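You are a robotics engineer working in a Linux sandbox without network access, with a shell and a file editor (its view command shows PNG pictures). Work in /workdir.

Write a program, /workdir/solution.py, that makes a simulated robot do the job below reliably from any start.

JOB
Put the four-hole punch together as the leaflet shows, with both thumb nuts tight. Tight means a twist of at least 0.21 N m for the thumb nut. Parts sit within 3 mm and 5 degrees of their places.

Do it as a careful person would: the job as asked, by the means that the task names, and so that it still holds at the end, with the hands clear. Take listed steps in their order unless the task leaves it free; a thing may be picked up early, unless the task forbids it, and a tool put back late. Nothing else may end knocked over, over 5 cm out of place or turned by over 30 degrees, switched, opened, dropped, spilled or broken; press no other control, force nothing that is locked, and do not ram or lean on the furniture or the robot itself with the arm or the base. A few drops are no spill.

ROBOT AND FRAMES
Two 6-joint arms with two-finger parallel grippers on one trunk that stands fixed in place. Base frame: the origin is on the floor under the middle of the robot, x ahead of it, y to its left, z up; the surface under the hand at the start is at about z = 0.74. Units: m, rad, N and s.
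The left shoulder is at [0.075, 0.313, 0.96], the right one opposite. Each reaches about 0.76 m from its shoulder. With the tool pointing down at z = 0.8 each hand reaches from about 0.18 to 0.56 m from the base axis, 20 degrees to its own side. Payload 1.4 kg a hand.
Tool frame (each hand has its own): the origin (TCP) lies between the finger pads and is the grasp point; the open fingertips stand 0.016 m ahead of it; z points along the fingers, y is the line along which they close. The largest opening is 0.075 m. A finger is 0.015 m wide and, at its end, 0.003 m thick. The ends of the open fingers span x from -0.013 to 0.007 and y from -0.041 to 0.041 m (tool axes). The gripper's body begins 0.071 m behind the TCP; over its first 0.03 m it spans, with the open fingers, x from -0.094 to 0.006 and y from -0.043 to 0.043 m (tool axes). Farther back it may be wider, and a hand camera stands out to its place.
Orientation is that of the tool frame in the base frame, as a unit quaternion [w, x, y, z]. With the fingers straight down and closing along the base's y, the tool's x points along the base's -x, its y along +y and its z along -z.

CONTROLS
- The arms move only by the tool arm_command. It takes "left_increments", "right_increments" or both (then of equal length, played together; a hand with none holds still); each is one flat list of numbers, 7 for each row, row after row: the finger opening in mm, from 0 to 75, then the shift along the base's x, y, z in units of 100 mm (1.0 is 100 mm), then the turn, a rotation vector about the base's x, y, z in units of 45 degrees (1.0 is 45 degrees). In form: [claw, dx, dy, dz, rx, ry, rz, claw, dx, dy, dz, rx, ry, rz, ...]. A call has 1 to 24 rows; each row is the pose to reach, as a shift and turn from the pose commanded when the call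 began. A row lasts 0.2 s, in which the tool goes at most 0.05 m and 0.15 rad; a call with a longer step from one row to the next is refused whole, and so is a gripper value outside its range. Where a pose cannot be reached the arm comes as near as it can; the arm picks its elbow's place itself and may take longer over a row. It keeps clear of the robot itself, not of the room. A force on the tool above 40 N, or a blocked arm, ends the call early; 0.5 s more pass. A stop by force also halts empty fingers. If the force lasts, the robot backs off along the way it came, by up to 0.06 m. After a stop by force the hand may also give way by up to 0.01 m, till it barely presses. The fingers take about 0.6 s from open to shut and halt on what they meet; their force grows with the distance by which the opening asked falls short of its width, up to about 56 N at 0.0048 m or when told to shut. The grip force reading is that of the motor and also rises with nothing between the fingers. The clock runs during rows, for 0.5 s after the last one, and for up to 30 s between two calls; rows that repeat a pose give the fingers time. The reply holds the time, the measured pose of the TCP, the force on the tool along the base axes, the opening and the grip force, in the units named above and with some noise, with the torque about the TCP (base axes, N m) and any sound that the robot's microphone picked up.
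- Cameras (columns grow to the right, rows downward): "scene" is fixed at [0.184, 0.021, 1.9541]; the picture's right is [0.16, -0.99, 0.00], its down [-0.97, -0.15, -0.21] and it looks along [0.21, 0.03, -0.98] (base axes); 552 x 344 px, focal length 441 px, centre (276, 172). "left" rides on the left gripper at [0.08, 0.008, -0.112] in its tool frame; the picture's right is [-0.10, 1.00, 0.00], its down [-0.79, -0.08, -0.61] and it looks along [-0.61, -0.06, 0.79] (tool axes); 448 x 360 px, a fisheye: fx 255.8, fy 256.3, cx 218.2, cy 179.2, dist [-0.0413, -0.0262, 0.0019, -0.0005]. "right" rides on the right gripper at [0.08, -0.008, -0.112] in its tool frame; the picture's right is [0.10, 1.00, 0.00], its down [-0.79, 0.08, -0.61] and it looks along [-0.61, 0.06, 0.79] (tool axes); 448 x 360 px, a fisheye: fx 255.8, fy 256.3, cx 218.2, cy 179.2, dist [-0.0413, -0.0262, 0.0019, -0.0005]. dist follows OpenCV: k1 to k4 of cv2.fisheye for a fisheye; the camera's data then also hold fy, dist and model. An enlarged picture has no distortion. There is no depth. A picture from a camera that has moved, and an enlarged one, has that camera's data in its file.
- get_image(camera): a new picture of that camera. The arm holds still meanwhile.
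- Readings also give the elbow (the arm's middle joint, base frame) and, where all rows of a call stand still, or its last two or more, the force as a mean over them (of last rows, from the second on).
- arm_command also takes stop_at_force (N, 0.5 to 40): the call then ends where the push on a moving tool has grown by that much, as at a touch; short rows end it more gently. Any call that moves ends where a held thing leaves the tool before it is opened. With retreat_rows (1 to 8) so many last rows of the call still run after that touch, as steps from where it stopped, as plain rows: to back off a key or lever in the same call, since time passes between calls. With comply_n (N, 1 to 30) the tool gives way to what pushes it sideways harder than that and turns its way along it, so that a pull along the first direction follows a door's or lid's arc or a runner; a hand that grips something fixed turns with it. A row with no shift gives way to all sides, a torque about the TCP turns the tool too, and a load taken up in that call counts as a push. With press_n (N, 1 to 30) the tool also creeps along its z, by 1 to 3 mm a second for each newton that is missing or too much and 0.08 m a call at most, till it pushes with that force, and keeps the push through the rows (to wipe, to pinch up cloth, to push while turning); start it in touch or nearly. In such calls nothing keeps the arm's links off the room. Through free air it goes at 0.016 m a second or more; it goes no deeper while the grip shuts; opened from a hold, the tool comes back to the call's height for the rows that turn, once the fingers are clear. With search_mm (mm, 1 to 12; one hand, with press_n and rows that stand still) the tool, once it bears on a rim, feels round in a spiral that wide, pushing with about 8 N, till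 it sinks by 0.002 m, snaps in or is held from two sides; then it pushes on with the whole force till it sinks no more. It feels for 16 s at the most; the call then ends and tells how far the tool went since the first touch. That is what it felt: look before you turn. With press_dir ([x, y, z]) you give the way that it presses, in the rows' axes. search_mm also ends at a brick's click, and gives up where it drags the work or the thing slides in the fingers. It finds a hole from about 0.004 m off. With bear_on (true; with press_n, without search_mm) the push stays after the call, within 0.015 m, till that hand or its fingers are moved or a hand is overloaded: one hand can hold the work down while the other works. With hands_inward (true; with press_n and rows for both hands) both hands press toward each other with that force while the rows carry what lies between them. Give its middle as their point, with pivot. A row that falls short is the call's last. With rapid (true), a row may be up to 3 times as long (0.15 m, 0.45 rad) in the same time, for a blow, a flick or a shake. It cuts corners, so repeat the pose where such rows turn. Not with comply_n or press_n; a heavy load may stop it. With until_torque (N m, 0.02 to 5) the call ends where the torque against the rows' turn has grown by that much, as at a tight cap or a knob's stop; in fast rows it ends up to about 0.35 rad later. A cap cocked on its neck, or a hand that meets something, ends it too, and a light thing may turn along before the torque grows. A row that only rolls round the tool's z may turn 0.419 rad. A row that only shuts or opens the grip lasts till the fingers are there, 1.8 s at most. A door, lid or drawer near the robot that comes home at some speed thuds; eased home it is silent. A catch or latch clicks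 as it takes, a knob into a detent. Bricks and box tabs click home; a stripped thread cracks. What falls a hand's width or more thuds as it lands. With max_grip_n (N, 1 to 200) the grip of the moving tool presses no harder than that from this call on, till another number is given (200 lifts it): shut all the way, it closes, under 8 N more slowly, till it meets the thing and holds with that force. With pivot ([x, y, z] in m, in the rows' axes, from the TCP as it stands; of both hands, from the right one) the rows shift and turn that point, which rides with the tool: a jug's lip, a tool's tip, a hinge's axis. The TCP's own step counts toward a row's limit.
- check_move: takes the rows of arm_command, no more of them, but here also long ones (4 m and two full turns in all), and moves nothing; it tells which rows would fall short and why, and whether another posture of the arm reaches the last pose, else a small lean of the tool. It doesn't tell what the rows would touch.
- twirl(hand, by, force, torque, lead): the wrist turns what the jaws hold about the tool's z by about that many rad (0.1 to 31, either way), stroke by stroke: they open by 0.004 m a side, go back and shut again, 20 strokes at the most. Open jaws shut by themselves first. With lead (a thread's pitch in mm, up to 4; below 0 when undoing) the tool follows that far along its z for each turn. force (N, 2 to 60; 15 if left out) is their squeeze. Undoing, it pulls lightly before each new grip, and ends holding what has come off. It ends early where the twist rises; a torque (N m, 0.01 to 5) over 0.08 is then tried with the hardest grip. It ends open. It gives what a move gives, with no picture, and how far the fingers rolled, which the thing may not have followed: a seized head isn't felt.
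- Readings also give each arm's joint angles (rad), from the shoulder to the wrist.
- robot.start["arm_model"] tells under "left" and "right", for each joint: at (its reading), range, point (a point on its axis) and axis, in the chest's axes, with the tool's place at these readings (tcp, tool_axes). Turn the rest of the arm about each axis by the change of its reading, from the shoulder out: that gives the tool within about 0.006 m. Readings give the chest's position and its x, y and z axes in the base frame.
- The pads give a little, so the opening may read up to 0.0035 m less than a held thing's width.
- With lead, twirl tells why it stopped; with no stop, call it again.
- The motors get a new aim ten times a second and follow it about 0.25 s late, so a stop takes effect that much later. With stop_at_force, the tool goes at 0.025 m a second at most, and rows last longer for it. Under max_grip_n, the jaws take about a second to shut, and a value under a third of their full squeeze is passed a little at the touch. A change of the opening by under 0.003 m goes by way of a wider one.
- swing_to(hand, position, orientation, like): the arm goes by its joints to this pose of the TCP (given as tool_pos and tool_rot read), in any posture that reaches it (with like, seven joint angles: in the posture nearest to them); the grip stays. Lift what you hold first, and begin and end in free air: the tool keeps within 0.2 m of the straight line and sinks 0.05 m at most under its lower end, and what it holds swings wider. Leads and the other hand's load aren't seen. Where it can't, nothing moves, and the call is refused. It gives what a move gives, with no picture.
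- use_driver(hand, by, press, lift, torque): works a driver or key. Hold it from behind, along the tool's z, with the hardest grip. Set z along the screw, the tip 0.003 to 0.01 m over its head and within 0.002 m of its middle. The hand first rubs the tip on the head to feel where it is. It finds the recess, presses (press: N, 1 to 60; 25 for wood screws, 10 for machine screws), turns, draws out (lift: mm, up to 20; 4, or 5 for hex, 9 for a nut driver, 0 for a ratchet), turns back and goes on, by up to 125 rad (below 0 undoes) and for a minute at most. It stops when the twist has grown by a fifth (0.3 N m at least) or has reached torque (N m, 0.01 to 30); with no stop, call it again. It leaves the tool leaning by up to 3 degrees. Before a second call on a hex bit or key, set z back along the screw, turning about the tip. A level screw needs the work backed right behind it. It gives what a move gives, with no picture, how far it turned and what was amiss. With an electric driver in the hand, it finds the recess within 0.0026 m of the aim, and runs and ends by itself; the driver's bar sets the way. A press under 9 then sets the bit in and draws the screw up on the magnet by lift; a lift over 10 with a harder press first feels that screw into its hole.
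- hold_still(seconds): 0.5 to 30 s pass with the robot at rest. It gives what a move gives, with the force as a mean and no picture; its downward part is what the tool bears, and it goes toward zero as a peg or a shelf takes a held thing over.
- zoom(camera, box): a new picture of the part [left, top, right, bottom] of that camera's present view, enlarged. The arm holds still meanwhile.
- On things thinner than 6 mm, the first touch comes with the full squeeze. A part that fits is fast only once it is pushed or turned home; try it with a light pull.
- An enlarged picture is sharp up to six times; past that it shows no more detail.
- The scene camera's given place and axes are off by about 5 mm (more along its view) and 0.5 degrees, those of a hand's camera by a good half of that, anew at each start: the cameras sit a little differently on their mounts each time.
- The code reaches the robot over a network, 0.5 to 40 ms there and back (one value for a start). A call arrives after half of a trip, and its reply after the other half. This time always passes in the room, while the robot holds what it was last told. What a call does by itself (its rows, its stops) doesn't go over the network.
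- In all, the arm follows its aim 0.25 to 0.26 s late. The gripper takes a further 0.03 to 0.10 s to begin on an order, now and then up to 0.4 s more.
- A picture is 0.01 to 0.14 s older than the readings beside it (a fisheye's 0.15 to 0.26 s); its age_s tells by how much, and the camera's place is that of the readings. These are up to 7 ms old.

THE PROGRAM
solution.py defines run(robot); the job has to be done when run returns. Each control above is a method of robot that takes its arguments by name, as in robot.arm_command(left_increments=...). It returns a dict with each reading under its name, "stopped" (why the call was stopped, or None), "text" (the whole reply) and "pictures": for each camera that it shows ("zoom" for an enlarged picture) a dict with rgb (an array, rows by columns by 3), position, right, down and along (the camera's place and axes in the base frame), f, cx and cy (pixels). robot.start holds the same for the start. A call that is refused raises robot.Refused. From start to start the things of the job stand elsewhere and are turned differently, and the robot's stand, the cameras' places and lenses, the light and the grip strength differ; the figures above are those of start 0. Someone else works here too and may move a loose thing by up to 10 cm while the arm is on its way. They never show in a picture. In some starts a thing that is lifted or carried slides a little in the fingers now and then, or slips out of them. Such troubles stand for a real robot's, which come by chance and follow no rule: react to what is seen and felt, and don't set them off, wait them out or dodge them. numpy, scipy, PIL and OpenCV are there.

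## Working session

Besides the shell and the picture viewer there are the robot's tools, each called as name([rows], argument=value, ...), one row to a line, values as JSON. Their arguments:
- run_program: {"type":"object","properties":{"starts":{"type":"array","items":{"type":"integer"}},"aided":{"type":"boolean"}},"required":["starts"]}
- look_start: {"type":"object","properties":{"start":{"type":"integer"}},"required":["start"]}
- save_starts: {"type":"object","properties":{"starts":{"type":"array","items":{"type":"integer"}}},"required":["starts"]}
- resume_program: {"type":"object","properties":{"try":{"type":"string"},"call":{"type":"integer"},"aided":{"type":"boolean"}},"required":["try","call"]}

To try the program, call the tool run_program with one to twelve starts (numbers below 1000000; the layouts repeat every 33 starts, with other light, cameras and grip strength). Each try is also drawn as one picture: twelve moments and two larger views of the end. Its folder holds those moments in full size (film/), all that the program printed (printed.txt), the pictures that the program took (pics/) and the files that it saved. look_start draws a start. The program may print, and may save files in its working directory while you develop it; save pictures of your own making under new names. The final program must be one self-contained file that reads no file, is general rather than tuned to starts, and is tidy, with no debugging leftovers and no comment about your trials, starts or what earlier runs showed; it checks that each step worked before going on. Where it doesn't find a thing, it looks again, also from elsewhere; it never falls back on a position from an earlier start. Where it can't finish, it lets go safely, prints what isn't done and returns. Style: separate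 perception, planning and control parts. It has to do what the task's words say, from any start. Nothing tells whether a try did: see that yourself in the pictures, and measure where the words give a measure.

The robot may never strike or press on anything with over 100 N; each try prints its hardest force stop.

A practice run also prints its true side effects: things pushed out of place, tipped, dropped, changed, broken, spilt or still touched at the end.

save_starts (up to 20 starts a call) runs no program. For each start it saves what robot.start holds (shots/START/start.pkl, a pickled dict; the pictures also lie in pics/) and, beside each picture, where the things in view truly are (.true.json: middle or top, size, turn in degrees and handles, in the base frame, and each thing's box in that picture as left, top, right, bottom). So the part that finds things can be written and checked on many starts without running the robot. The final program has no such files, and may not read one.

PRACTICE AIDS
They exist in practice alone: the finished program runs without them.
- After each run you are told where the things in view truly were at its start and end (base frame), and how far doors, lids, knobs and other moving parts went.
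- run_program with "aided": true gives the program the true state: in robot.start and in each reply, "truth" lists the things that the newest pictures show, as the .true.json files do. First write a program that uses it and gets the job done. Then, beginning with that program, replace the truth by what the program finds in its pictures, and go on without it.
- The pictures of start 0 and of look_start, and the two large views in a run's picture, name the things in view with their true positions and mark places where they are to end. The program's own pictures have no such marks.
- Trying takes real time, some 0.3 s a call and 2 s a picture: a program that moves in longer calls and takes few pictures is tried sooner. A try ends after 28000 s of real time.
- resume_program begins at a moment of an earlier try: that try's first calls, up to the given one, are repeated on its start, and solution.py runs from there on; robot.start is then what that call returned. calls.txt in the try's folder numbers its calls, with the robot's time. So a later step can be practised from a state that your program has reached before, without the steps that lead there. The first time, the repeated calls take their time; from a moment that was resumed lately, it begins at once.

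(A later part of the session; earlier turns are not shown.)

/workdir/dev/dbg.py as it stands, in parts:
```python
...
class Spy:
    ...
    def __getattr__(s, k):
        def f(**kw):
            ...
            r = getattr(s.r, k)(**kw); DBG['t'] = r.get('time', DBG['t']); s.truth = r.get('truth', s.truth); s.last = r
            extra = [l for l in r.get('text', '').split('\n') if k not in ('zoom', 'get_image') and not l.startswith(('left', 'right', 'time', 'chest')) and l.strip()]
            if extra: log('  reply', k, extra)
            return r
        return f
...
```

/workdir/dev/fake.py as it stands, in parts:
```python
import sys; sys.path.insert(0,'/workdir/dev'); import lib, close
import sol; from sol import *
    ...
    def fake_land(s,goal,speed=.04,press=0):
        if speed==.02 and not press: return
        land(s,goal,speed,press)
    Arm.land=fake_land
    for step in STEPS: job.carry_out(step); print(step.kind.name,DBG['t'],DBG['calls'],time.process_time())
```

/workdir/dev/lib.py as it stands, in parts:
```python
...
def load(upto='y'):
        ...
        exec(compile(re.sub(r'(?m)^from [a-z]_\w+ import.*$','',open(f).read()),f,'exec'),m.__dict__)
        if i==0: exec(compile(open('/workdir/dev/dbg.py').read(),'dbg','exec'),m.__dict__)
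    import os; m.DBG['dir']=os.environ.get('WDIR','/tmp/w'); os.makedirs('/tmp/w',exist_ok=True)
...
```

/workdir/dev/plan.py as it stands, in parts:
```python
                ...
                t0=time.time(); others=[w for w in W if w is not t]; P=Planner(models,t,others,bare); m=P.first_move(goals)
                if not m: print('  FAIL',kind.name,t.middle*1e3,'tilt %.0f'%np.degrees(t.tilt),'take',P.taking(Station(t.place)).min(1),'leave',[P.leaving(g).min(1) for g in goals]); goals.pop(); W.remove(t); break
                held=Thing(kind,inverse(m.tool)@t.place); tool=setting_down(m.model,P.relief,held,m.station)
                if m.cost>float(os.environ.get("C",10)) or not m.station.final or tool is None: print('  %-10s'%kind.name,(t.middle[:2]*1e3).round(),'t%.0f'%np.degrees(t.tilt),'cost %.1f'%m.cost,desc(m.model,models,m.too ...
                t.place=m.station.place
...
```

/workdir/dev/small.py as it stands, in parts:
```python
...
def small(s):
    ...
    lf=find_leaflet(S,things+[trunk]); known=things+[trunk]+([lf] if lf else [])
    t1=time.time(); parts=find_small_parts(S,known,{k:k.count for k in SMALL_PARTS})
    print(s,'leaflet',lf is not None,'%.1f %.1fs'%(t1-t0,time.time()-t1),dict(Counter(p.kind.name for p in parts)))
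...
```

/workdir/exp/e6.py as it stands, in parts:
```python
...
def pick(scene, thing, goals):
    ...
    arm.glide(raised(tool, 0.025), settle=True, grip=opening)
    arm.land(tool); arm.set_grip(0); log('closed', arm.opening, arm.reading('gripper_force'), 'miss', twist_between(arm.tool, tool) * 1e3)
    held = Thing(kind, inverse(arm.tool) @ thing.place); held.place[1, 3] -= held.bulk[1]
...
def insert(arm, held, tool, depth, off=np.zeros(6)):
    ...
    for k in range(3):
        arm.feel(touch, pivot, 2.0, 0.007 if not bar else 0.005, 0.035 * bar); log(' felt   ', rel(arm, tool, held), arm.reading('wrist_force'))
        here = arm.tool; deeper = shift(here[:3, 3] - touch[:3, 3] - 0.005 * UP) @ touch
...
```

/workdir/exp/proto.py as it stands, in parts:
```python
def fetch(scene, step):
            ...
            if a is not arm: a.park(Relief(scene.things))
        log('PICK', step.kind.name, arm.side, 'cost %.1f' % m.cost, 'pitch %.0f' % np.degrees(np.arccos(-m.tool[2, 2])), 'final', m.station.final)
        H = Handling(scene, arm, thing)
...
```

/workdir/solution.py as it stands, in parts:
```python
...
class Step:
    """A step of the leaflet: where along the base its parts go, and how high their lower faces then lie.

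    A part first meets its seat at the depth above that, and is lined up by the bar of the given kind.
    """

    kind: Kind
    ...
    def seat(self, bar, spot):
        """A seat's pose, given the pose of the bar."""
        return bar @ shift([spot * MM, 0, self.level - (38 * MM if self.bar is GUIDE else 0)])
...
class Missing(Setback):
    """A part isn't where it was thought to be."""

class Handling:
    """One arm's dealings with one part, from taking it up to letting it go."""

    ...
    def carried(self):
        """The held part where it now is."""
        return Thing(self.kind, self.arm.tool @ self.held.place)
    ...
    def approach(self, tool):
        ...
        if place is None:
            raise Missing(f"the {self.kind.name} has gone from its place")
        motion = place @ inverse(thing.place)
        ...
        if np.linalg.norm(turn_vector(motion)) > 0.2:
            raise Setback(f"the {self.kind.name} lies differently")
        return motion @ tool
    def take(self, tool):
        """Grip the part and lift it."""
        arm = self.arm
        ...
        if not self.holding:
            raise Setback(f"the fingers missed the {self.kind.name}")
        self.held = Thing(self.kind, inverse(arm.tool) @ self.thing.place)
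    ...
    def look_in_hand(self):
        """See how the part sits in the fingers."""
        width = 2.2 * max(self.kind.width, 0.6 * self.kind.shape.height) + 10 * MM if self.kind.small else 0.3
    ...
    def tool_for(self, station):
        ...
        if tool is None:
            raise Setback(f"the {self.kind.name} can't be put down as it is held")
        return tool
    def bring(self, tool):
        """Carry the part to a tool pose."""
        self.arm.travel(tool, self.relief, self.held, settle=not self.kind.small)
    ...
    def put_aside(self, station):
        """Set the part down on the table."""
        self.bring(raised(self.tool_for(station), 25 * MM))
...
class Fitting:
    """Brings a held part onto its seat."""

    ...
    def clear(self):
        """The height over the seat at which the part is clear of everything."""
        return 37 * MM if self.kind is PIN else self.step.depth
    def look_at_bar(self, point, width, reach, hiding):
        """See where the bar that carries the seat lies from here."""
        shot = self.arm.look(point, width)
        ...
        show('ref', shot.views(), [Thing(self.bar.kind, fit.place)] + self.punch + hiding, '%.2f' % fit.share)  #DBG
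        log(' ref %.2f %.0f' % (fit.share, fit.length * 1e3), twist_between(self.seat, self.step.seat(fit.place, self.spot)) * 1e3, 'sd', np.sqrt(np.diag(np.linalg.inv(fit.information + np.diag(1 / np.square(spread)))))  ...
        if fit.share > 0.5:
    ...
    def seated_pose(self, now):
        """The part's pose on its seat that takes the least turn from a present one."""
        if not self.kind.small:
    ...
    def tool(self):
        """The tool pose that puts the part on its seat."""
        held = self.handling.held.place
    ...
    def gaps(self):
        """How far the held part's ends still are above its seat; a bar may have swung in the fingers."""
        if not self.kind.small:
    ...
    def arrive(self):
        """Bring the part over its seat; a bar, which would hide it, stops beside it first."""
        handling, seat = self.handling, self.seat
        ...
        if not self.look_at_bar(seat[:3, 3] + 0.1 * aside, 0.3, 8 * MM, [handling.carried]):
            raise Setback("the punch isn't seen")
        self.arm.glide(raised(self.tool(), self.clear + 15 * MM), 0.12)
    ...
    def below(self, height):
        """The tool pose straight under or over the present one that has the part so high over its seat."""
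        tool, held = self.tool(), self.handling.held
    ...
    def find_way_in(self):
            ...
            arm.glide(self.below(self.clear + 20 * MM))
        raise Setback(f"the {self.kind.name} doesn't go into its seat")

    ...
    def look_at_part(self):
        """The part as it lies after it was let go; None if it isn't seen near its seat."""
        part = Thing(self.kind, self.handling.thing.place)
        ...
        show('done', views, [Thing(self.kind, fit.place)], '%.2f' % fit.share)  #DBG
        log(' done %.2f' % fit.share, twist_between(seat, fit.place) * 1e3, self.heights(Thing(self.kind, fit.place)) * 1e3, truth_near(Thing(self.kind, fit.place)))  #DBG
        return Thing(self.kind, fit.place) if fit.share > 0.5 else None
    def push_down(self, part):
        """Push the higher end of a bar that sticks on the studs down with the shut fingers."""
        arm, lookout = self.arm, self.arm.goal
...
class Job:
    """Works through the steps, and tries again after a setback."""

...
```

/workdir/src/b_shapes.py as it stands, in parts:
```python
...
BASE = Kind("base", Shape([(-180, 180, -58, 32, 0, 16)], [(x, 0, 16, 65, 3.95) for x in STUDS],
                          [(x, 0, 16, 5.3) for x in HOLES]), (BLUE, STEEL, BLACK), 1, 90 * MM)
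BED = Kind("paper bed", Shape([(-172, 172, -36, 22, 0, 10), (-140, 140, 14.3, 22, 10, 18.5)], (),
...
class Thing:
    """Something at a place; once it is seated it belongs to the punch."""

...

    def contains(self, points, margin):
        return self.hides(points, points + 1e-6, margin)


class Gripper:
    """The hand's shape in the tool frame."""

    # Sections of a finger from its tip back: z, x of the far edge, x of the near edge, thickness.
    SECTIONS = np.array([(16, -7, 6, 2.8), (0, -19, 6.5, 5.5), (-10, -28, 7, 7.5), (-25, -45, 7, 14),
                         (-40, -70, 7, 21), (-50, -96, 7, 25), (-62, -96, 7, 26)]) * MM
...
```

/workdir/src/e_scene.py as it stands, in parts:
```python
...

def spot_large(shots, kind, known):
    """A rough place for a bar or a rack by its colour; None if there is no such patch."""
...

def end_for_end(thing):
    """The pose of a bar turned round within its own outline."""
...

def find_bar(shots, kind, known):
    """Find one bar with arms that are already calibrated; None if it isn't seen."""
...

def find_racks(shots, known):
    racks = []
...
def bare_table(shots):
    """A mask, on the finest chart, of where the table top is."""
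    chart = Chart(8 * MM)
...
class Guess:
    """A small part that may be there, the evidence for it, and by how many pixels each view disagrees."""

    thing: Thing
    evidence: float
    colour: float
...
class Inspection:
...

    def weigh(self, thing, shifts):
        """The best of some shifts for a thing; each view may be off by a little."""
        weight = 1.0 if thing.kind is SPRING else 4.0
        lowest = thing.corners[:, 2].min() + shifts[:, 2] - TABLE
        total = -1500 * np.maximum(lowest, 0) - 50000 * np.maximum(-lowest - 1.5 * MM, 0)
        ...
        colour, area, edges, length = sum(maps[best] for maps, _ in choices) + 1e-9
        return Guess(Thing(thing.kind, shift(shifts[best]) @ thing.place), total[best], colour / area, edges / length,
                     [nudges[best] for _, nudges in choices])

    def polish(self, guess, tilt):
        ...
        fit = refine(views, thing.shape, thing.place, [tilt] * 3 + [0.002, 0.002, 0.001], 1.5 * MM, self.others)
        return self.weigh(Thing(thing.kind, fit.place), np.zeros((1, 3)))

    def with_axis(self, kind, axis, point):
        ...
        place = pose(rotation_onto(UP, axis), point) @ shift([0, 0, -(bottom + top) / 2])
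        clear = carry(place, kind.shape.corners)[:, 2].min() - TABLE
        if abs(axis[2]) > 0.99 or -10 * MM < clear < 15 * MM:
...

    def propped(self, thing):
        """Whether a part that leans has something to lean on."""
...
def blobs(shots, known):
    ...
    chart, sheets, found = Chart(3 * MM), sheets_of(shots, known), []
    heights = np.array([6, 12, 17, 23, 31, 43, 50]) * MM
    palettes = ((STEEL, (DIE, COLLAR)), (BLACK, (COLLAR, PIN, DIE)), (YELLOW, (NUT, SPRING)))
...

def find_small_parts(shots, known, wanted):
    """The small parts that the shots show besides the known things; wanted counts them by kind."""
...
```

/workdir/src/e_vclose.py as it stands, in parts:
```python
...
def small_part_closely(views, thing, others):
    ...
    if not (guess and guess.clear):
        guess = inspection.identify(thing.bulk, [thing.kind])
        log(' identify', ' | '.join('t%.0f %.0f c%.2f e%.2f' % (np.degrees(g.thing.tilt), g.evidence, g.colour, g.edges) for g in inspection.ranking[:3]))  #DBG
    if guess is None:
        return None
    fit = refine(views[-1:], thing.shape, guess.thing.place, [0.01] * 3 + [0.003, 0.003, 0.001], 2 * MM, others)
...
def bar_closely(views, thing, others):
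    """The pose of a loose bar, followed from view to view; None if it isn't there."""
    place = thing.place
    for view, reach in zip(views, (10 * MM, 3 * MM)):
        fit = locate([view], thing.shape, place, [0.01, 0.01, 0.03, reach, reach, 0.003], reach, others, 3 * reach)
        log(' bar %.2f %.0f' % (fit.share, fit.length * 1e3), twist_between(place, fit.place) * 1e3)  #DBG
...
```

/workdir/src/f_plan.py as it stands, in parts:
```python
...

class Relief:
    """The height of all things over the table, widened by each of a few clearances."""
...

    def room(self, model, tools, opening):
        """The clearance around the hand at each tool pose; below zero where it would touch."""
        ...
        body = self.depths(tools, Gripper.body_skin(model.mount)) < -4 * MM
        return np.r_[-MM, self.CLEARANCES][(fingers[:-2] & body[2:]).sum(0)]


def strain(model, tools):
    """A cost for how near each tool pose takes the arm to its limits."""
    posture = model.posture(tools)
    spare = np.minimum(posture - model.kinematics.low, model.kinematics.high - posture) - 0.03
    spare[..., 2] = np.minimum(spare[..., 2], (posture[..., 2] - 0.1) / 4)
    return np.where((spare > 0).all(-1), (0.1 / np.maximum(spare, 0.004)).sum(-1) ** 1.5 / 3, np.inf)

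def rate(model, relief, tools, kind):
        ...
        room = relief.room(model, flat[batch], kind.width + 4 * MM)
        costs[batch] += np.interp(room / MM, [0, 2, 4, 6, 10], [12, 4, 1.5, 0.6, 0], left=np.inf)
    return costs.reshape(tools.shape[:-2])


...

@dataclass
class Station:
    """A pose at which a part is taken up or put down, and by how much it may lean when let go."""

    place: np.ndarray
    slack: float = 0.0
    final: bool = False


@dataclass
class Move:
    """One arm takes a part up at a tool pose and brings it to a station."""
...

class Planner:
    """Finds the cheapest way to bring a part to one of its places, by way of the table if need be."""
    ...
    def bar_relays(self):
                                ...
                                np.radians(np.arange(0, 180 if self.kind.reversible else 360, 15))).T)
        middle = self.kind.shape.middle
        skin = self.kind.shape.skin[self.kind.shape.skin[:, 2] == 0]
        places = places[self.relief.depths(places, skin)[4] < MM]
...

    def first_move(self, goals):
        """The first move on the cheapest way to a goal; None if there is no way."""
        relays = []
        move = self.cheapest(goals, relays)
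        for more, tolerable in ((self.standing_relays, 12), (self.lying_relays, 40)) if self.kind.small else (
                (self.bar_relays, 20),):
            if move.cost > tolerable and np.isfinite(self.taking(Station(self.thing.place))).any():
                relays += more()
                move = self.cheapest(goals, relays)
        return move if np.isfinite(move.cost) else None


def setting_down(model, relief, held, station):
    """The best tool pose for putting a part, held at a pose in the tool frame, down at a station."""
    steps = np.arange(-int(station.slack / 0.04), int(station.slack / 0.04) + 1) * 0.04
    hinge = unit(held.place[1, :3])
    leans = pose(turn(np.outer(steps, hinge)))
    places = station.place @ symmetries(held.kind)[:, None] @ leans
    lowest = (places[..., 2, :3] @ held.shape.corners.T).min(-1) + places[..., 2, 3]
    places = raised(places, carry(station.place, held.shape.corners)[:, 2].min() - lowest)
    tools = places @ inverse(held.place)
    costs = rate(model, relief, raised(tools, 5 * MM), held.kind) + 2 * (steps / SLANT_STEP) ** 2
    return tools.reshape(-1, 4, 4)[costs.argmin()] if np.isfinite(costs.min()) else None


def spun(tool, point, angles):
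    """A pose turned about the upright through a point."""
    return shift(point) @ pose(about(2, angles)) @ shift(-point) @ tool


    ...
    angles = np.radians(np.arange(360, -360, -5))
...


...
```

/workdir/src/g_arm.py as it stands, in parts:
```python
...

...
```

```bash
cd /workdir; cp -r src /tmp/src_029; cat > /tmp/e.py <<'E'
import sys; sys.path.insert(0,'/workdir/dev'); from ed import *
# ---- shapes
sub('b_shapes.py','(BLUE, STEEL, BLACK), 1, 90 * MM)','(BLUE,), 1, 90 * MM)')
sub('b_shapes.py','''    """Something at a place; once it is seated it belongs to the punch."""''','''    """Something at a place; once it is seated it belongs to the punch."""''')
sub('b_shapes.py','''    def contains(self, points, margin):
        return self.hides(points, points + 1e-6, margin)
''','''    def contains(self, points, margin):
        return self.hides(points, points + 1e-6, margin)

    def tops_under(self, point):
        """The heights of the flat tops that lie under or over a point."""
        local, boxes = carry(inverse(self.place), point), self.shape.boxes
        inside = ((boxes[:, :2, 0] < local[:2]) & (local[:2] < boxes[:, :2, 1])).all(1)
        return [carry(self.place, [*local[:2], top])[2] for top in boxes[inside, 2, 1]]
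''')
# ---- scene perception
between('e_scene.py','def spot_large(','def end_for_end','''def spot_large(shots, kind, known, materials=(), heights=(0,), within=None):
    """A rough place for a bar or a rack by its colour; None if there is no such patch.

    It may show other materials too, lie at one of several heights, and have to lie within a mask.
    """
    chart, box, sheets = Chart(6 * MM), kind.shape.boxes[0], sheets_of(shots, known)
    matches = []
    for height in heights:
        share = chart.shares(sheets, height + 0.7 * box[2, 1], 0.3)[..., [kind.materials[0], *materials]].sum(2)
        if within is not None:
            share *= cv2.resize(np.uint8(within), chart.shape[::-1])
        for thing in known:
            if thing.kind.materials[0] == kind.materials[0]:
                paint_hull(share, chart.pixels(thing.pieces[0]), 0)
        matches.append(chart.match(share, box, np.radians(np.arange(-90, 90, 3))))
    score, place = max(matches, key=lambda match: match[0])
    log('spot', kind.name, '%.2f' % score, place[:2, 3] * 1e3, '%.0f' % np.degrees(yaw_of(place)))  #DBG
    return Thing(kind, place) if score > 0.3 else None


''')
between('e_scene.py','def find_bar(shots','def find_racks','''def resting(thing, others):
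    """The pose in which a thing, let fall straight down, lies lowest on the table and the others."""
    middle = thing.middle
    level = shift(middle) @ pose(rotation_onto(thing.place[:3, 2], UP)) @ shift(-middle) @ thing.place
    leans = np.zeros((1, 3)) if thing.kind.small else grid(np.arange(-3, 4) * 0.1, np.arange(-30, 31) * 0.01, [0])
    places = shift(middle) @ pose(turn(leans @ level[:3, :3].T)) @ shift(-middle) @ level
    depths = Relief(others).depths(places, thing.shape.skin)[1]
    best = (depths + 10 * MM * np.abs(leans[:, 0])).argmin()
    return raised(places[best], depths[best])


def find_bar(shots, kind, known, within):
    """Find one bar, which may lie on other things, with arms that are calibrated; None if it isn't seen."""
    bar = spot_large(shots, kind, known, heights=np.arange(4) * 20 * MM, within=within)
    if bar is None:
        return None
    views = best_views(shots, bar.middle, 0.22, 6)
    fits = [locate(views, bar.shape, bar.place, LEVEL, 12 * MM, known, 0.04)]
    for reach in (12 * MM, 5 * MM):
        fits.append(locate(views, bar.shape, resting(bar, known), [0.1, 0.05, 0.05, 0.01, 0.01, 0.005], reach, known,
                           3 * reach, level=reach > 5 * MM))
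        bar.place = fits[-1].place
    fit = max(fits, key=lambda fit: fit.share + 0.05 * (fit is fits[0]))
    log('bar fits', ['%.2f' % f.share for f in fits], fit.place[:3, 3] * 1e3); show('bar', views[:3], [Thing(kind, fit.place)])  #DBG
    if fit.share < 0.3:
        return None
    bar.place = fit.place
    return bar if kind.reversible else right_way_round(shots, bar, [kind], known)


def find_punch(shots, punch, others, within):
    """The motion that the base, first in the punch, has made with the parts on it; None if it isn't seen."""
    base = punch[0]
    seen = spot_large(shots, BASE, others, [part.kind.materials[0] for part in punch[1:] if not part.kind.small],
                      within=within)
    views, fits = best_views(shots, (seen or base).middle, 0.25, 6), []
    turned = [] if seen is None else sorted((seen.place, end_for_end(seen)),
                                            key=lambda place: -place[:3, 0] @ base.place[:3, 0])
    for place in [base.place] + turned[:1]:
        parts = [Thing(part.kind, place @ inverse(base.place) @ part.place) for part in punch[1:]]
        fits.append(locate(views, base.shape, place, LEVEL, 15 * MM, others + parts, 0.04))
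    fit = max(fits, key=lambda fit: fit.share)
    log('punch fits', ['%.2f' % f.share for f in fits], twist_between(base.place, fit.place) * 1e3)  #DBG
    return fit.place @ inverse(base.place) if fit.share > 0.3 else None


''')
sub('e_scene.py','''    """A small part that may be there, the evidence for it, and by how many pixels each view disagrees."""

    thing: Thing
''','''    """A small part that may rest on a floor, the evidence for it, and by how many pixels each view disagrees."""

    thing: Thing
    floor: float
''')
sub('e_scene.py','''    def weigh(self, thing, shifts):
        """The best of some shifts for a thing; each view may be off by a little."""''','''    def weigh(self, thing, floor, shifts):
        """The best of some shifts for a thing; each view may be off by a little."""''')
sub('e_scene.py','shifts[:, 2] - TABLE','shifts[:, 2] - floor')
sub('e_scene.py','''thing.place), total[best], colour / area, edges / length,
                     [nudges[best] for _, nudges in choices])''','''thing.place), floor, total[best], colour / area,
                     edges / length, [nudges[best] for _, nudges in choices])''')
sub('e_scene.py','return self.weigh(Thing(thing.kind, fit.place), np.zeros((1, 3)))','return self.weigh(Thing(thing.kind, fit.place), guess.floor, np.zeros((1, 3)))')
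between('e_scene.py','        clear = carry(place, kind.shape.corners)','    def propped','''        tops = [top for other in self.others for top in other.tops_under(point) if top > TABLE + 8 * MM]
        steps, guesses = np.arange(-3, 4) * 2 * MM, []
        for floor in [TABLE] + tops:
            clear = carry(place, kind.shape.corners)[:, 2].min() - floor
            if (abs(axis[2]) > 0.99 and floor == TABLE) or -10 * MM < clear < 15 * MM:
                guesses.append(self.weigh(Thing(kind, raised(place, -clear)), floor,
                                          grid(steps, steps, np.arange(3) * 2.5 * MM)))
        return max(guesses, key=lambda guess: guess.evidence, default=None)

''')
sub('e_scene.py','[6, 12, 17, 23, 31, 43, 50]','[6, 12, 17, 23, 31, 43, 50, 61]')
between('e_scene.py','def find_small_parts',None,'''def find_small_parts(shots, known, wanted, within):
    """The small parts that the shots show within a mask, besides the known things; wanted counts them by kind."""
    guesses, open_kinds, misses = [], dict(wanted), 0
    solid = [thing for thing in known if thing.kind not in (DIE_RACK, PIN_RACK)]
    for clearness, point, kinds in blobs(shots, known):
        kinds, parts = [kind for kind in kinds if open_kinds.get(kind)], [guess.thing for guess in guesses]
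        column, row = Chart(2 * MM).pixels(point).astype(int)
        if not (kinds and within[row, column]) or any(part.contains(point[None], 5 * MM)[0] for part in parts) or any(
                thing.contains(point[None], 0)[0] for thing in solid):
            continue
        views = best_views(shots, point, 55 * MM, 4, known + parts)
        inspection = Inspection(views, known + parts)
        guess = inspection.identify(point, kinds) if len(views) > 1 else None
        if len(views) > 1: log('blob %.2f' % clearness, (point - TABLE * UP) * 1e3, len(views), 'OK' if guess else '--', ' | '.join('%s t%.0f %.0f c%.2f e%.2f' % (g.thing.kind.name, np.degrees(g.thing.tilt), g.evidence, g.colour, g.edges) for g in inspection.ranking[:3]))  #DBG
        if guess:
            guesses.append(guess)
            open_kinds[guess.thing.kind] -= guess.evidence > 0.6 * CLEAR_EVIDENCE[guess.thing.kind]
        misses += guess is None
        if misses > 40:
            break
    guesses.sort(key=lambda guess: -guess.evidence)
    return [guess.thing for kind, count in wanted.items()
            for guess in [guess for guess in guesses if guess.thing.kind is kind][:count]]
''')
sub('e_scene.py','''    """A mask, on the finest chart, of where the table top is."""''','''    """A mask, on the finest chart, of where the table top is."""''')
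sub('e_vclose.py','''        guess = inspection.identify(thing.bulk, [thing.kind])
''','''        guess = inspection.identify(thing.bulk, [thing.kind])
        if guess and np.linalg.norm(guess.thing.bulk - thing.bulk) > 5 * MM:
            guess = inspection.identify(guess.thing.bulk, [thing.kind])
''')
sub('e_vclose.py','''    place = thing.place
    for view, reach in zip(views, (10 * MM, 3 * MM)):
        fit = locate([view], thing.shape, place, [0.01, 0.01, 0.03, reach, reach, 0.003], reach, others, 3 * reach)''','''    place, lean = thing.place, 0.01 if thing.tilt < 0.02 else 0.04
    for view, reach in zip(views, (10 * MM, 3 * MM)):
        fit = locate([view], thing.shape, place, [lean, lean, 0.03, reach, reach, 0.003], reach, others, 3 * reach)''')
# Relief moves to the perception side
s=open('/workdir/src/f_plan.py').read(); i=s.index('class Relief:'); j=s.index('def strain'); relief=s[i:j]; open('/workdir/src/f_plan.py','w').write(s[:i]+s[j:])
k=relief.index('    def room(')
sub('e_scene.py','@dataclass\nclass Sheet:',relief+'@dataclass\nclass Sheet:')
sub('e_scene.py','''        return np.r_[-MM, self.CLEARANCES][(fingers[:-2] & body[2:]).sum(0)]
''','''        return np.r_[-MM, self.CLEARANCES][(fingers[:-2] & body[2:]).sum(0)]

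    def blocks_view(self, model, tools, height):
        """Whether something hides the grasp point of each tool pose from the camera, raised by a height."""
        eyes = raised(tools @ model.mount, height)[:, :3, 3]
        parts = np.linspace(0.15, 1, 12)[:, None, None]
        points = (parts * eyes + (1 - parts) * tools[:, :3, 3]).reshape(-1, 3)
        return (self.depths(shift(points), np.zeros((1, 3)))[2] > 0).reshape(len(parts), -1).any(0)
''')
# ---- planning
sub('f_plan.py','''left=np.inf)
''','''left=np.inf)
        costs[batch] += 6 * relief.blocks_view(model, flat[batch], HOVER)
''')
between('f_plan.py','    def first_move(self, goals):','def spun','''    def first_move(self, goals):
        """The first move on the cheapest way to a goal; None if there is no way."""
        relays = []
        move = self.cheapest(goals, relays)
        for more, tolerable in self.relay_choices():
            if move.cost > tolerable and np.isfinite(self.taking(Station(self.thing.place))).any():
                relays += more()
                move = self.cheapest(goals, relays)
        return move if np.isfinite(move.cost) else None

    def relay_choices(self):
        """Ways to put the part down in between, each with the cost from which it is worth a thought."""
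        return ((self.standing_relays, 12), (self.lying_relays, 40)) if self.kind.small else ((self.bar_relays, 14),)

    def way_out(self, model, held):
        """The handiest station on the table for a part that is held at a pose in the tool frame."""
        for more, _ in self.relay_choices():
            stations = more()
            costs = [setting_down(model, self.relief, held, station)[0] + 0.1 * rank * self.kind.small
                     for rank, station in enumerate(stations)]
            if np.isfinite(costs).any():
                return stations[np.argmin(costs)]
        return None

    def raking(self):
        """A stroke of the shut fingertips that draws a part which no grasp reaches to a better place."""
        middle, corners, strokes = self.thing.middle, self.thing.corners, []
        floor = corners[:, 2].min()
        for model, yaw in itertools.product(self.models, np.radians(np.arange(0, 360, 15))):
            ahead = about(2, yaw)[:, 0]
            pitches, rolls = grid(np.radians(np.arange(0, 71, 5)), [-np.pi / 2, np.pi / 2]).T
            sunk = min(9 * MM, corners[:, 2].max() - floor - 4 * MM)
            behind = ((corners - middle) @ ahead).max() + 7 * MM + sunk * np.tan(pitches + 0.17).clip(0, 2)
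            tips = np.r_[middle[:2], corners[:, 2].max() - sunk] + np.outer(behind, ahead)
            tools = pose(tool_rotation(yaw + 0 * pitches, pitches) @ about(2, rolls), tips) @ shift([0, 0, -16 * MM])
            way = -np.outer(behind - ((corners - middle) @ ahead).max() + 40 * MM, ahead)
            costs = strain(model, tools) + strain(model, shift(way) @ tools) + pitches
            for part in (0, 0.5, 1):
                costs[self.relief.room(model, shift(part * way) @ tools, 0) < 2 * MM] = np.inf
            after = Station(shift(-40 * MM * ahead) @ self.thing.place)
            if np.isfinite(costs.min()) and self.relief.depths(after.place[None], self.kind.shape.skin)[0, 0] < 3 * MM:
                best = costs.argmin()
                strokes.append(Stroke(model, tools[best], way[best], costs[best] + min(self.taking(after).min(), 60)))
        return min(strokes, key=lambda stroke: stroke.cost, default=None)


def setting_down(model, relief, held, station):
    """The cost and the best tool pose for putting a part, held at a pose in the tool frame, down at a station."""
    steps = np.arange(-int(station.slack / 0.04), int(station.slack / 0.04) + 1) * 0.04
    hinge = unit(held.place[1, :3])
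    leans = pose(turn(np.outer(steps, hinge)))
    places = station.place @ symmetries(held.kind)[:, None] @ leans
    lowest = (places[..., 2, :3] @ held.shape.corners.T).min(-1) + places[..., 2, 3]
    places = raised(places, carry(station.place, held.shape.corners)[:, 2].min() - lowest)
    tools = places @ inverse(held.place)
    costs = rate(model, relief, raised(tools, 5 * MM), held.kind) + 2 * (steps / SLANT_STEP) ** 2
    return costs.min(), tools.reshape(-1, 4, 4)[costs.argmin()]


def roomiest(model, relief, tools, load):
    """Of some tool poses, the first that has the most room for the arm, the hand and its load."""
    hand = relief.room(model, tools, load.kind.width)
    touching = relief.depths(raised(tools @ load.place, 8 * MM), load.shape.skin)[2] > 0
    costs = np.minimum(strain(model, tools), 50) + 100 * touching + 100 * (hand < 0) + 300 * (6 * MM - hand).clip(0)
    return tools[(costs + 0.5 * np.arange(len(tools))).argmin()]


''')
sub('f_plan.py','''class Planner:''','''@dataclass
class Stroke:
    """One arm draws a part along with its fingertips, from a tool pose and by a way."""

    model: ArmModel
    tool: np.ndarray
    way: np.ndarray
    cost: float


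class Planner:''')
sub('f_plan.py','''        middle = self.kind.shape.middle
        skin =''','''        skin =''')
# ---- arm
sub('g_arm.py','''        return self.kinematics.forward(postures + torques[..., 0] / self.STIFFNESS + self.trim + extra)
''','''        postures = postures + torques[..., 0] / self.STIFFNESS + self.trim + extra
        return self.kinematics.forward(postures.clip(self.kinematics.low + 0.005, self.kinematics.high - 0.005))

    def call(self, control, **arguments):
        try:
            self.reply = control(**arguments)
        except self.robot.Refused as refusal:
            raise Setback(f"the {self.side} arm's move was refused: {refusal}") from refusal
        if self.reply["stopped"]:
            self.aim, self.goal = self.read, self.tool
            raise Stopped(f"the {self.side} arm was stopped: {self.reply['stopped']}")
''')
between('g_arm.py','            self.reply = self.robot.arm_command','            self.aim = chunk[-1]','''            self.call(self.robot.arm_command, **{f"{self.side}_increments": rows.ravel().tolist()}, **options)
''')
between('g_arm.py','        self.reply = self.robot.swing_to','        self.aim, self.goal = aim, goal','''        self.call(self.robot.swing_to, hand=self.side, position=aim[:3, 3].tolist(), orientation=quaternion.tolist(),
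                  like=self.kinematics.readings(self.kinematics.backward(aim)).tolist())
''')
sub('g_arm.py','''        self.follow(path, 0.17 if load else 0.22, **options)
''','''        self.follow(path, 0.17 if load else 0.22, **options)
        if np.abs(self.kinematics.backward(self.aim) - self.kinematics.backward(self.read)).max() > 0.12:
            log('DESYNC', twist_between(self.aim, self.read) * 1e3, self.kinematics.backward(self.aim), self.kinematics.backward(self.read))  #DBG
            self.swing(goal)
''')
E
python3 /tmp/e.py
cat > src/i_handling.py <<'E'
from h_scene import *  #DBG


# =============================================================================
# The job: taking a part up and fitting it
# =============================================================================

@dataclass(frozen=True)
class Step:
    """A step of the leaflet: where along the base its parts go, and how high their lower faces then lie.

    A part first meets its seat at the depth above that, and is lined up by the bar of the given kind.
    Where the seat is shallow, the part first touches a face beside it: so far along and across the bar, so high.
    """

    kind: Kind
    spots: tuple
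    level: float
    depth: float
    bar: Kind
    beside: tuple = ()

    def seat(self, bar, spot):
        """A seat's pose, given the pose of the bar."""
        return bar @ shift([spot * MM, 0, self.level - (38 * MM if self.bar is GUIDE else 0)])


STEPS = (Step(DIE, HOLES, 9 * MM, 7 * MM, BASE, (13, 0, 7)),
         Step(BED, (0,), 16 * MM, 49 * MM, BASE),
         Step(COLLAR, STUDS, 26 * MM, 39 * MM, BASE),
         Step(GUIDE, (0,), 38 * MM, 27 * MM, BASE),
         Step(NUT, STUDS, 54 * MM, 11 * MM, BASE),
         Step(SPRING, HOLES, 51 * MM, 3 * MM, GUIDE, (11, 0, 3)),
         Step(PIN, HOLES, 40 * MM, 11 * MM, GUIDE, (21, 0, 14)),
         Step(HANDLE, (0,), 83 * MM, 6 * MM, GUIDE, (0, 7, 6)))


class Missing(Setback):
    """A part isn't where it was thought to be."""


class Misfit(Setback):
    """The punch isn't where it was thought to be, or doesn't take a part."""


class Handling:
    """One arm's dealings with one part, from taking it up to letting it go."""

    def __init__(self, scene, arm, thing):
        self.scene, self.arm, self.thing, self.kind = scene, arm, thing, thing.kind
        self.others = scene.besides(thing)
        self.relief = Relief(self.others)
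        self.held = None

    @property
    def carried(self):
        """The held part where it now is."""
        return Thing(self.kind, self.arm.tool @ self.held.place)

    @property
    def holding(self):
        return self.arm.grip == 0 and -6 * MM < self.arm.opening - self.kind.width < 1.5 * MM

    def opening_at(self, tool):
        return opening_for(self.arm.model, self.relief, tool, self.kind)

    def approach(self, tool):
        """Look at the part on the way down to a tool pose, and return that pose for where the part truly is."""
        arm, thing = self.arm, self.thing
        width = 75 * MM if self.kind.small else 0.4
        arm.travel(raised(tool, 0.1), Relief(self.scene.things), grip=OPEN)
        shots = [arm.look(thing.middle, width)]
        hover = next(height for height in np.arange(HOVER, 0.11, 0.01) if height > 0.09 or Relief(
            self.scene.things).room(arm.model, raised(tool, height)[None], OPEN)[0] > 2 * MM)
        arm.glide(raised(tool, hover), 0.12)
        shots.append(arm.look(thing.middle, width))
        keep('pre', shots, kind=self.kind.name, place=thing.place)  #DBG
        place = (small_part_closely if self.kind.small else bar_closely)(views_of(shots), thing, self.others)
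        show('pre', views_of(shots), [Thing(self.kind, thing.place if place is None else place)])  #DBG
        if place is None:
            if not self.scene.doubts(thing):
                raise Missing(f"the {self.kind.name} has gone from its place", thing)
            return tool
        motion = place @ inverse(thing.place)
        log(' delta', twist_between(thing.place, place) * 1e3, truth_near(Thing(self.kind, place)))  #DBG
        thing.place = place
        if np.linalg.norm(turn_vector(motion)) > 0.2:
            raise Setback(f"the {self.kind.name} lies differently")
        return motion @ tool

    def take(self, tool):
        """Grip the part and lift it."""
        arm = self.arm
        opening = self.opening_at(tool)
        tool = self.approach(tool)
        arm.glide(raised(tool, 25 * MM), settle=True, grip=opening)
        arm.land(tool, 0.05)
        arm.set_grip(0)
        log(' closed', arm.opening, arm.reading('gripper_force'), 'miss', twist_between(arm.tool, tool) * 1e3)  #DBG
        if not self.holding:
            raise Missing(f"the fingers missed the {self.kind.name}", self.thing)
        self.held = Thing(self.kind, inverse(arm.tool) @ self.thing.place)
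        self.held.place[1, 3] -= self.held.bulk[1]
        arm.burden = self.kind.weight
        arm.rise(30 * MM)
        self.look_in_hand()

    def rake(self, stroke):
        """Draw the part along with the shut fingertips."""
        arm = self.arm
        tool = self.approach(stroke.tool)
        arm.set_grip(0)
        arm.glide(raised(tool, 20 * MM), settle=True)
        arm.land(tool)
        arm.land(shift(stroke.way) @ tool, 0.03)
        log(' raked', stroke.way * 1e3, twist_between(arm.goal, arm.tool) * 1e3, arm.reading('wrist_force'))  #DBG
        self.thing.place = shift(40 * MM * unit(stroke.way)) @ self.thing.place
        arm.land(raised(shift(-6 * MM * unit(stroke.way)) @ arm.goal, 12 * MM))
        arm.rise(HOVER)

    def look_in_hand(self):
        """See how the part sits in the fingers."""
        if not self.holding:
            raise Setback(f"the {self.kind.name} has slipped from the fingers")
        width = 2.2 * max(self.kind.width, 0.6 * self.kind.shape.height) + 10 * MM if self.kind.small else 0.3
        shot = self.arm.look(self.carried.middle, width)
        keep('held', [shot], kind=self.kind.name, place=self.held.place)  #DBG
        fit = pose_in_hand(shot, self.held)
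        log(' held', self.held.middle * 1e3, twist_between(self.held.place, fit.place) * 1e3, '%.2f' % fit.share, truth_near(Thing(self.kind, shot.tool @ fit.place)))  #DBG
        if fit.share > 0.4:
            self.held.place = fit.place

    def tool_for(self, station):
        cost, tool = setting_down(self.arm.model, self.relief, self.held, station)
        if np.isinf(cost):
            raise Setback(f"the {self.kind.name} can't be put down as it is held")
        return tool

    def bring(self, tool):
        """Carry the part to a tool pose."""
        self.arm.travel(tool, self.relief, self.held, settle=not self.kind.small)
        if not self.kind.small:
            self.arm.balance()

    def let_go(self):
        self.thing.place, self.held = self.carried.place, None
        self.arm.release(self.opening_at(self.arm.goal))
        self.arm.rise(HOVER)

    def put_aside(self, station):
        """Set the part down on the table."""
        self.bring(raised(self.tool_for(station), 25 * MM))
        self.look_in_hand()
        tool = self.tool_for(station)
        self.arm.glide(raised(tool, 8 * MM), settle=self.kind is PIN)
        self.arm.land(raised(tool, -3 * MM), 0.025, 1.0)
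        self.let_go()
        self.thing.place = min(station.place @ symmetries(self.kind),
                               key=lambda place: np.linalg.norm(twist_between(place, self.thing.place)))

    def give_up(self):
        """Put the part on the table if it is still held, and lift the empty hand."""
        arm = self.arm
        if self.held and self.holding:
            arm.rise(max(0, TABLE + 95 * MM - self.carried.corners[:, 2].min()), 0.04)
            self.look_in_hand()
            station = Planner([arm.model], self.thing, self.others, self.scene.bare).way_out(arm.model, self.held)
            if station is None:
                raise Unfinished(f"there is no room to put the {self.kind.name} down")
            self.put_aside(station)
            return
        if self.held:
            log(' lost at', self.carried.middle * 1e3, 'from', self.thing.middle * 1e3, 'opening', arm.opening)  #DBG
            self.thing.place, self.held = resting(self.carried, self.others), None
        arm.release(min(OPEN, max(arm.grip, self.kind.width + 8 * MM)))
        arm.rise(max(0, TABLE + 0.13 - arm.goal[2, 3]))


class Fitting:
    """Brings a held part onto its seat."""

    # For each try: by how much the aim lies farther from the camera, and the radius, push and drag of the rubbing.
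    TRIES = ((0, 5 * MM, 3.0, 1.5), (2 * MM, 6 * MM, 3.5, 2.2), (-2 * MM, 4 * MM, 3.0, 0.8),
             (-3 * MM, 8 * MM, 3.5, 2.0), (3 * MM, 7 * MM, 4.5, 3.5))
    PLAY = 1.5 * MM

    def __init__(self, handling, step, spot):
        self.handling, self.step, self.spot = handling, step, spot
        self.arm, self.kind = handling.arm, handling.kind
        bar = handling.scene.all(step.bar)[0]
        snug = DIE if step.bar is BASE else PIN
        marks = [thing for thing in handling.others if thing.seated and thing.kind is snug]
        offsets = [carry(inverse(bar.place), mark.place[:3, 3]) for mark in marks]
        self.bar = Thing(replace(bar.kind, shape=bar.shape.with_copies(snug.shape, offsets)), bar.place)
        self.punch = [thing for thing in handling.scene.punch if thing not in marks + [bar]]

    @property
    def seat(self):
        return self.step.seat(self.bar.place, self.spot)

    @property
    def clear(self):
        """The height over the seat at which the part is clear of everything."""
        return 37 * MM if self.kind is PIN else self.step.depth

    @property
    def sight_line(self):
        return unit(self.seat[:3, 3] - (self.arm.goal @ self.arm.model.mount)[:3, 3])

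    def look_at_bar(self, point, width, reach, hiding):
        """See where the bar that carries the seat lies from here."""
        shot = self.arm.look(point, width)
        spread = [0.005, 0.005, 1.5 * reach, reach, reach, 0.002]
        keep('ref', [shot], kind=self.kind.name, place=self.bar.place, hiding=[(t.kind.name, t.place) for t in hiding])  #DBG
        fit = locate(shot.views(), self.bar.shape, self.bar.place, spread, reach, self.punch + hiding)
        show('ref', shot.views(), [Thing(self.bar.kind, fit.place)] + self.punch + hiding, '%.2f' % fit.share)  #DBG
        log(' ref %.2f %.0f' % (fit.share, fit.length * 1e3), twist_between(self.seat, self.step.seat(fit.place, self.spot)) * 1e3, 'sd', np.sqrt(np.diag(np.linalg.inv(fit.information + np.diag(1 / np.square(spread))))) * 1e3)  #DBG
        if fit.share > 0.45:
            self.bar.place = fit.place
        return shot, fit.share > 0.45

    def find_bar(self, point, width):
        """Look for the bar with the part in hand, more widely if need be."""
        hiding = [self.handling.carried]
        if not any(self.look_at_bar(point, scale * width, scale * 7 * MM, hiding)[1] for scale in (1, 2)):
            raise Misfit("the punch isn't seen")

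    def seated_pose(self, now):
        """The part's pose on its seat that takes the least turn from a present one."""
        if not self.kind.small:
            return min(self.seat @ symmetries(self.kind), key=lambda place: np.abs(twist_between(place, now)).sum())
        flipped = now[2, 2] < 0
        upright = rotation_onto(now[:3, 2], -UP if flipped else UP) @ now[:3, :3]
        return pose(upright, self.seat[:3, 3] + flipped * self.kind.shape.height * UP)

    def tool(self):
        """The tool pose that puts the part on its seat."""
        held = self.handling.held.place
        return self.seated_pose(self.arm.goal @ held) @ inverse(held)

    def heights(self, part):
        """How far the part's two ends are above its seat, in the order of the studs."""
        ends = part.shape.middle + np.outer(STUDS, [not self.kind.small, 0, 0]) * MM
        ends = carry(inverse(self.seat) @ part.place, ends)
        return ends[ends[:, 0].argsort(), 2] - part.shape.middle[2]

    def gaps(self):
        """How far the held part's ends still are above its seat; a bar may have swung in the fingers."""
        if not (self.kind.small and self.handling.holding):
            self.handling.look_in_hand()
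        log('  gap', self.heights(self.handling.carried) * 1e3, rel(self.arm, self.tool(), self.handling.held), self.arm.reading('wrist_force'))  #DBG
        return self.heights(self.handling.carried)

    def to_one_side(self, tool, along, across):
        """A tool pose shifted along and across the bar, to the side with more room; inward if both have it."""
        ways = np.outer([-1, 1] if self.spot > 0 else [1, -1], self.seat[:3, :2] @ [along, across])
        return roomiest(self.arm.model, self.handling.relief, shift(ways) @ tool, self.handling.held)

    def arrive(self):
        """Bring the part over its seat; a bar, which would hide it, stops beside it first."""
        handling, seat = self.handling, self.seat
        hover = raised(handling.tool_for(Station(seat)), self.clear + 20 * MM)
        if self.kind.small:
            handling.bring(hover)
            return
        aside = self.to_one_side(hover, 0, 0.1)
        handling.bring(aside)
        self.find_bar(seat[:3, 3] + 0.1 * (aside - hover)[:3, 3], 0.3)
        self.arm.glide(raised(self.tool(), self.clear + 15 * MM), 0.12)

    def line_up(self):
        self.handling.look_in_hand()
        point = self.seat[:3, 3] + self.step.depth * UP
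        if self.kind.small:
            self.find_bar(point, 0.16)
        elif self.kind is GUIDE:
            self.look_at_bar(point, 0.3, 1.5 * MM, [self.handling.carried])

    def sound(self):
        """Touch the face beside the seat with the part, and put the seat where that shows it to be.

        A single picture errs mostly along its line of sight, so the seat moves partly along that.
        """
        arm, (along, across, height) = self.arm, np.multiply(self.step.beside, MM)
        touch = self.to_one_side(raised(self.tool(), height), along, across)
        above = max(self.clear, height) - height + 9 * MM
        arm.follow(np.concatenate([line(arm.goal, raised(touch, above)),
                                   line(raised(touch, above), raised(touch, 8 * MM))]), 0.08)
        for beyond in (6 * MM, 11 * MM):
            arm.land(raised(touch, -beyond), 0.025)
            misses = self.gaps() - height
            if misses.mean() > 3.5 * MM - beyond:
                break
        else:
            raise Misfit(f"the {self.kind.name} finds nothing beside its seat")
        arm.glide(raised(touch, misses.mean() + above))
        ray = self.sight_line
        slide = (misses.mean() + self.PLAY) * ray[2] / (ray[2] ** 2 + 0.4) * ray[:2] * self.kind.small
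        log('  sound', misses * 1e3, 'ray', ray * 100, 'slide', slide * 1e3)  #DBG
        lean = -np.diff(misses)[0] / np.ptp(STUDS) / MM * self.seat[:3, 1]
        self.bar.place = twisted(self.seat, np.r_[lean, slide, misses.mean()]) @ inverse(self.seat) @ self.bar.place

    def below(self, height):
        """The tool pose straight under or over the present one that has the part so high over its seat."""
        tool, held = self.tool(), self.handling.held
        drift = self.handling.carried.middle - carry(tool @ held.place, held.shape.middle)
        return shift(np.r_[drift[:2], height]) @ tool

    def sink(self):
        """Follow the part down for as long as it goes, and stays level; return the height of its upper end."""
        gaps = self.gaps()
        while gaps.min() > 2 * MM and np.ptp(gaps) < 14 * MM and gaps.max() < self.step.depth - 4 * MM:
            goal, before = self.below(max(gaps.mean() - 18 * MM, -5 * MM if self.kind is PIN else -3 * MM)), gaps
            if self.kind.small:
                self.arm.land(goal, 0.04, 1.0)
            else:
                self.arm.wiggle(goal, 0.5)
            gaps = self.gaps()
            if before.max() - gaps.max() < 3 * MM:
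                break
        return gaps.max()

    def find_way_in(self, farther, radius, press, drag):
        """Lower the part, and rub it about if it doesn't drop in at once; True once it is in its seat."""
        arm, depth = self.arm, self.step.depth
        inside = depth - min(8 * MM, depth / 2)
        home = shift(farther * unit(self.sight_line * [1, 1, 0])) @ self.tool()
        arm.glide(raised(home, self.clear + 6 * MM), settle=True)
        log('  settled', rel(arm, self.tool(), self.handling.held))  #DBG
        if self.clear > depth:
            arm.land(raised(home, self.clear - 7 * MM), 0.02)
            if self.gaps().max() > self.clear - 3.5 * MM:
                return False
        arm.land(raised(home, depth - 7 * MM), 0.025, 0.5)
        top = self.sink()
        if top > inside:
            touch = raised(home, depth if self.step.beside else np.clip(top, depth - 6 * MM, depth + 6 * MM))
            arm.feel(touch, self.handling.carried.middle, radius, press, drag, 0 if self.kind.small else 0.03)
            arm.land(self.below(min(top, depth + 6 * MM) - 7 * MM), 0.02, 0.5)
            top = self.sink()
        if self.kind is PIN and top < -4 * MM:
            spring = min(self.handling.scene.all(SPRING), key=lambda t: np.linalg.norm(t.middle - self.seat[:3, 3]))
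            raise Missing("a spring has gone from its seat", spring)
        return top < inside

    def fit(self):
        self.arrive()
        for way in self.TRIES:
            self.line_up()
            if self.step.beside:
                self.sound()
            if self.find_way_in(*way):
                self.handling.let_go()
                return
            self.arm.glide(self.below(self.clear + 20 * MM))
        raise Misfit(f"the {self.kind.name} doesn't go into its seat")

    def look_at_part(self):
        """The part as it lies after it was let go; None if it isn't seen near its seat."""
        seat = self.seated_pose(self.handling.thing.place)
        part = Thing(self.kind, seat)
        shot, _ = self.look_at_bar(part.middle, 0.13 if self.kind.small else 0.35, 3 * MM, [part])
        views, others, seat = shot.views(), self.punch + [self.bar], self.seated_pose(seat)
        keep('done', [shot], kind=self.kind.name, place=seat, bar=self.bar.place)  #DBG
        if self.kind.small:
            fit = locate(views, part.shape, seat, [0.03] * 3 + [0.003, 0.003, 0.0005], 4 * MM, others)
        else:
            ends = grid(*[np.arange(0, self.step.depth + 4 * MM, 2.5 * MM)] * 2)
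            twists = np.c_[np.outer(-np.diff(ends) / np.ptp(STUDS) / MM, self.seat[:3, 1]), np.outer(ends.mean(1), UP)]
            scores = edge_scores(views, part.shape, seat, twists, 2 * MM, others)
            fits = [refine(views, part.shape, twisted(seat, twist), [0.03] * 3 + [0.002, 0.002, 0.003], 2 * MM, others)
                    for twist in twists[np.r_[0, np.argsort(-scores)[:3]]]]
            fit = max(fits, key=lambda fit: fit.share)
        show('done', views, [Thing(self.kind, fit.place)], '%.2f' % fit.share)  #DBG
        log(' done %.2f' % fit.share, twist_between(seat, fit.place) * 1e3, self.heights(Thing(self.kind, fit.place)) * 1e3, truth_near(Thing(self.kind, fit.place)))  #DBG
        return Thing(self.kind, fit.place) if fit.share > (0.3 if self.kind.small else 0.5) else None

    def look_from_elsewhere(self):
        """Turn the hand a little about the seat, and look at the part again."""
        arm = self.arm
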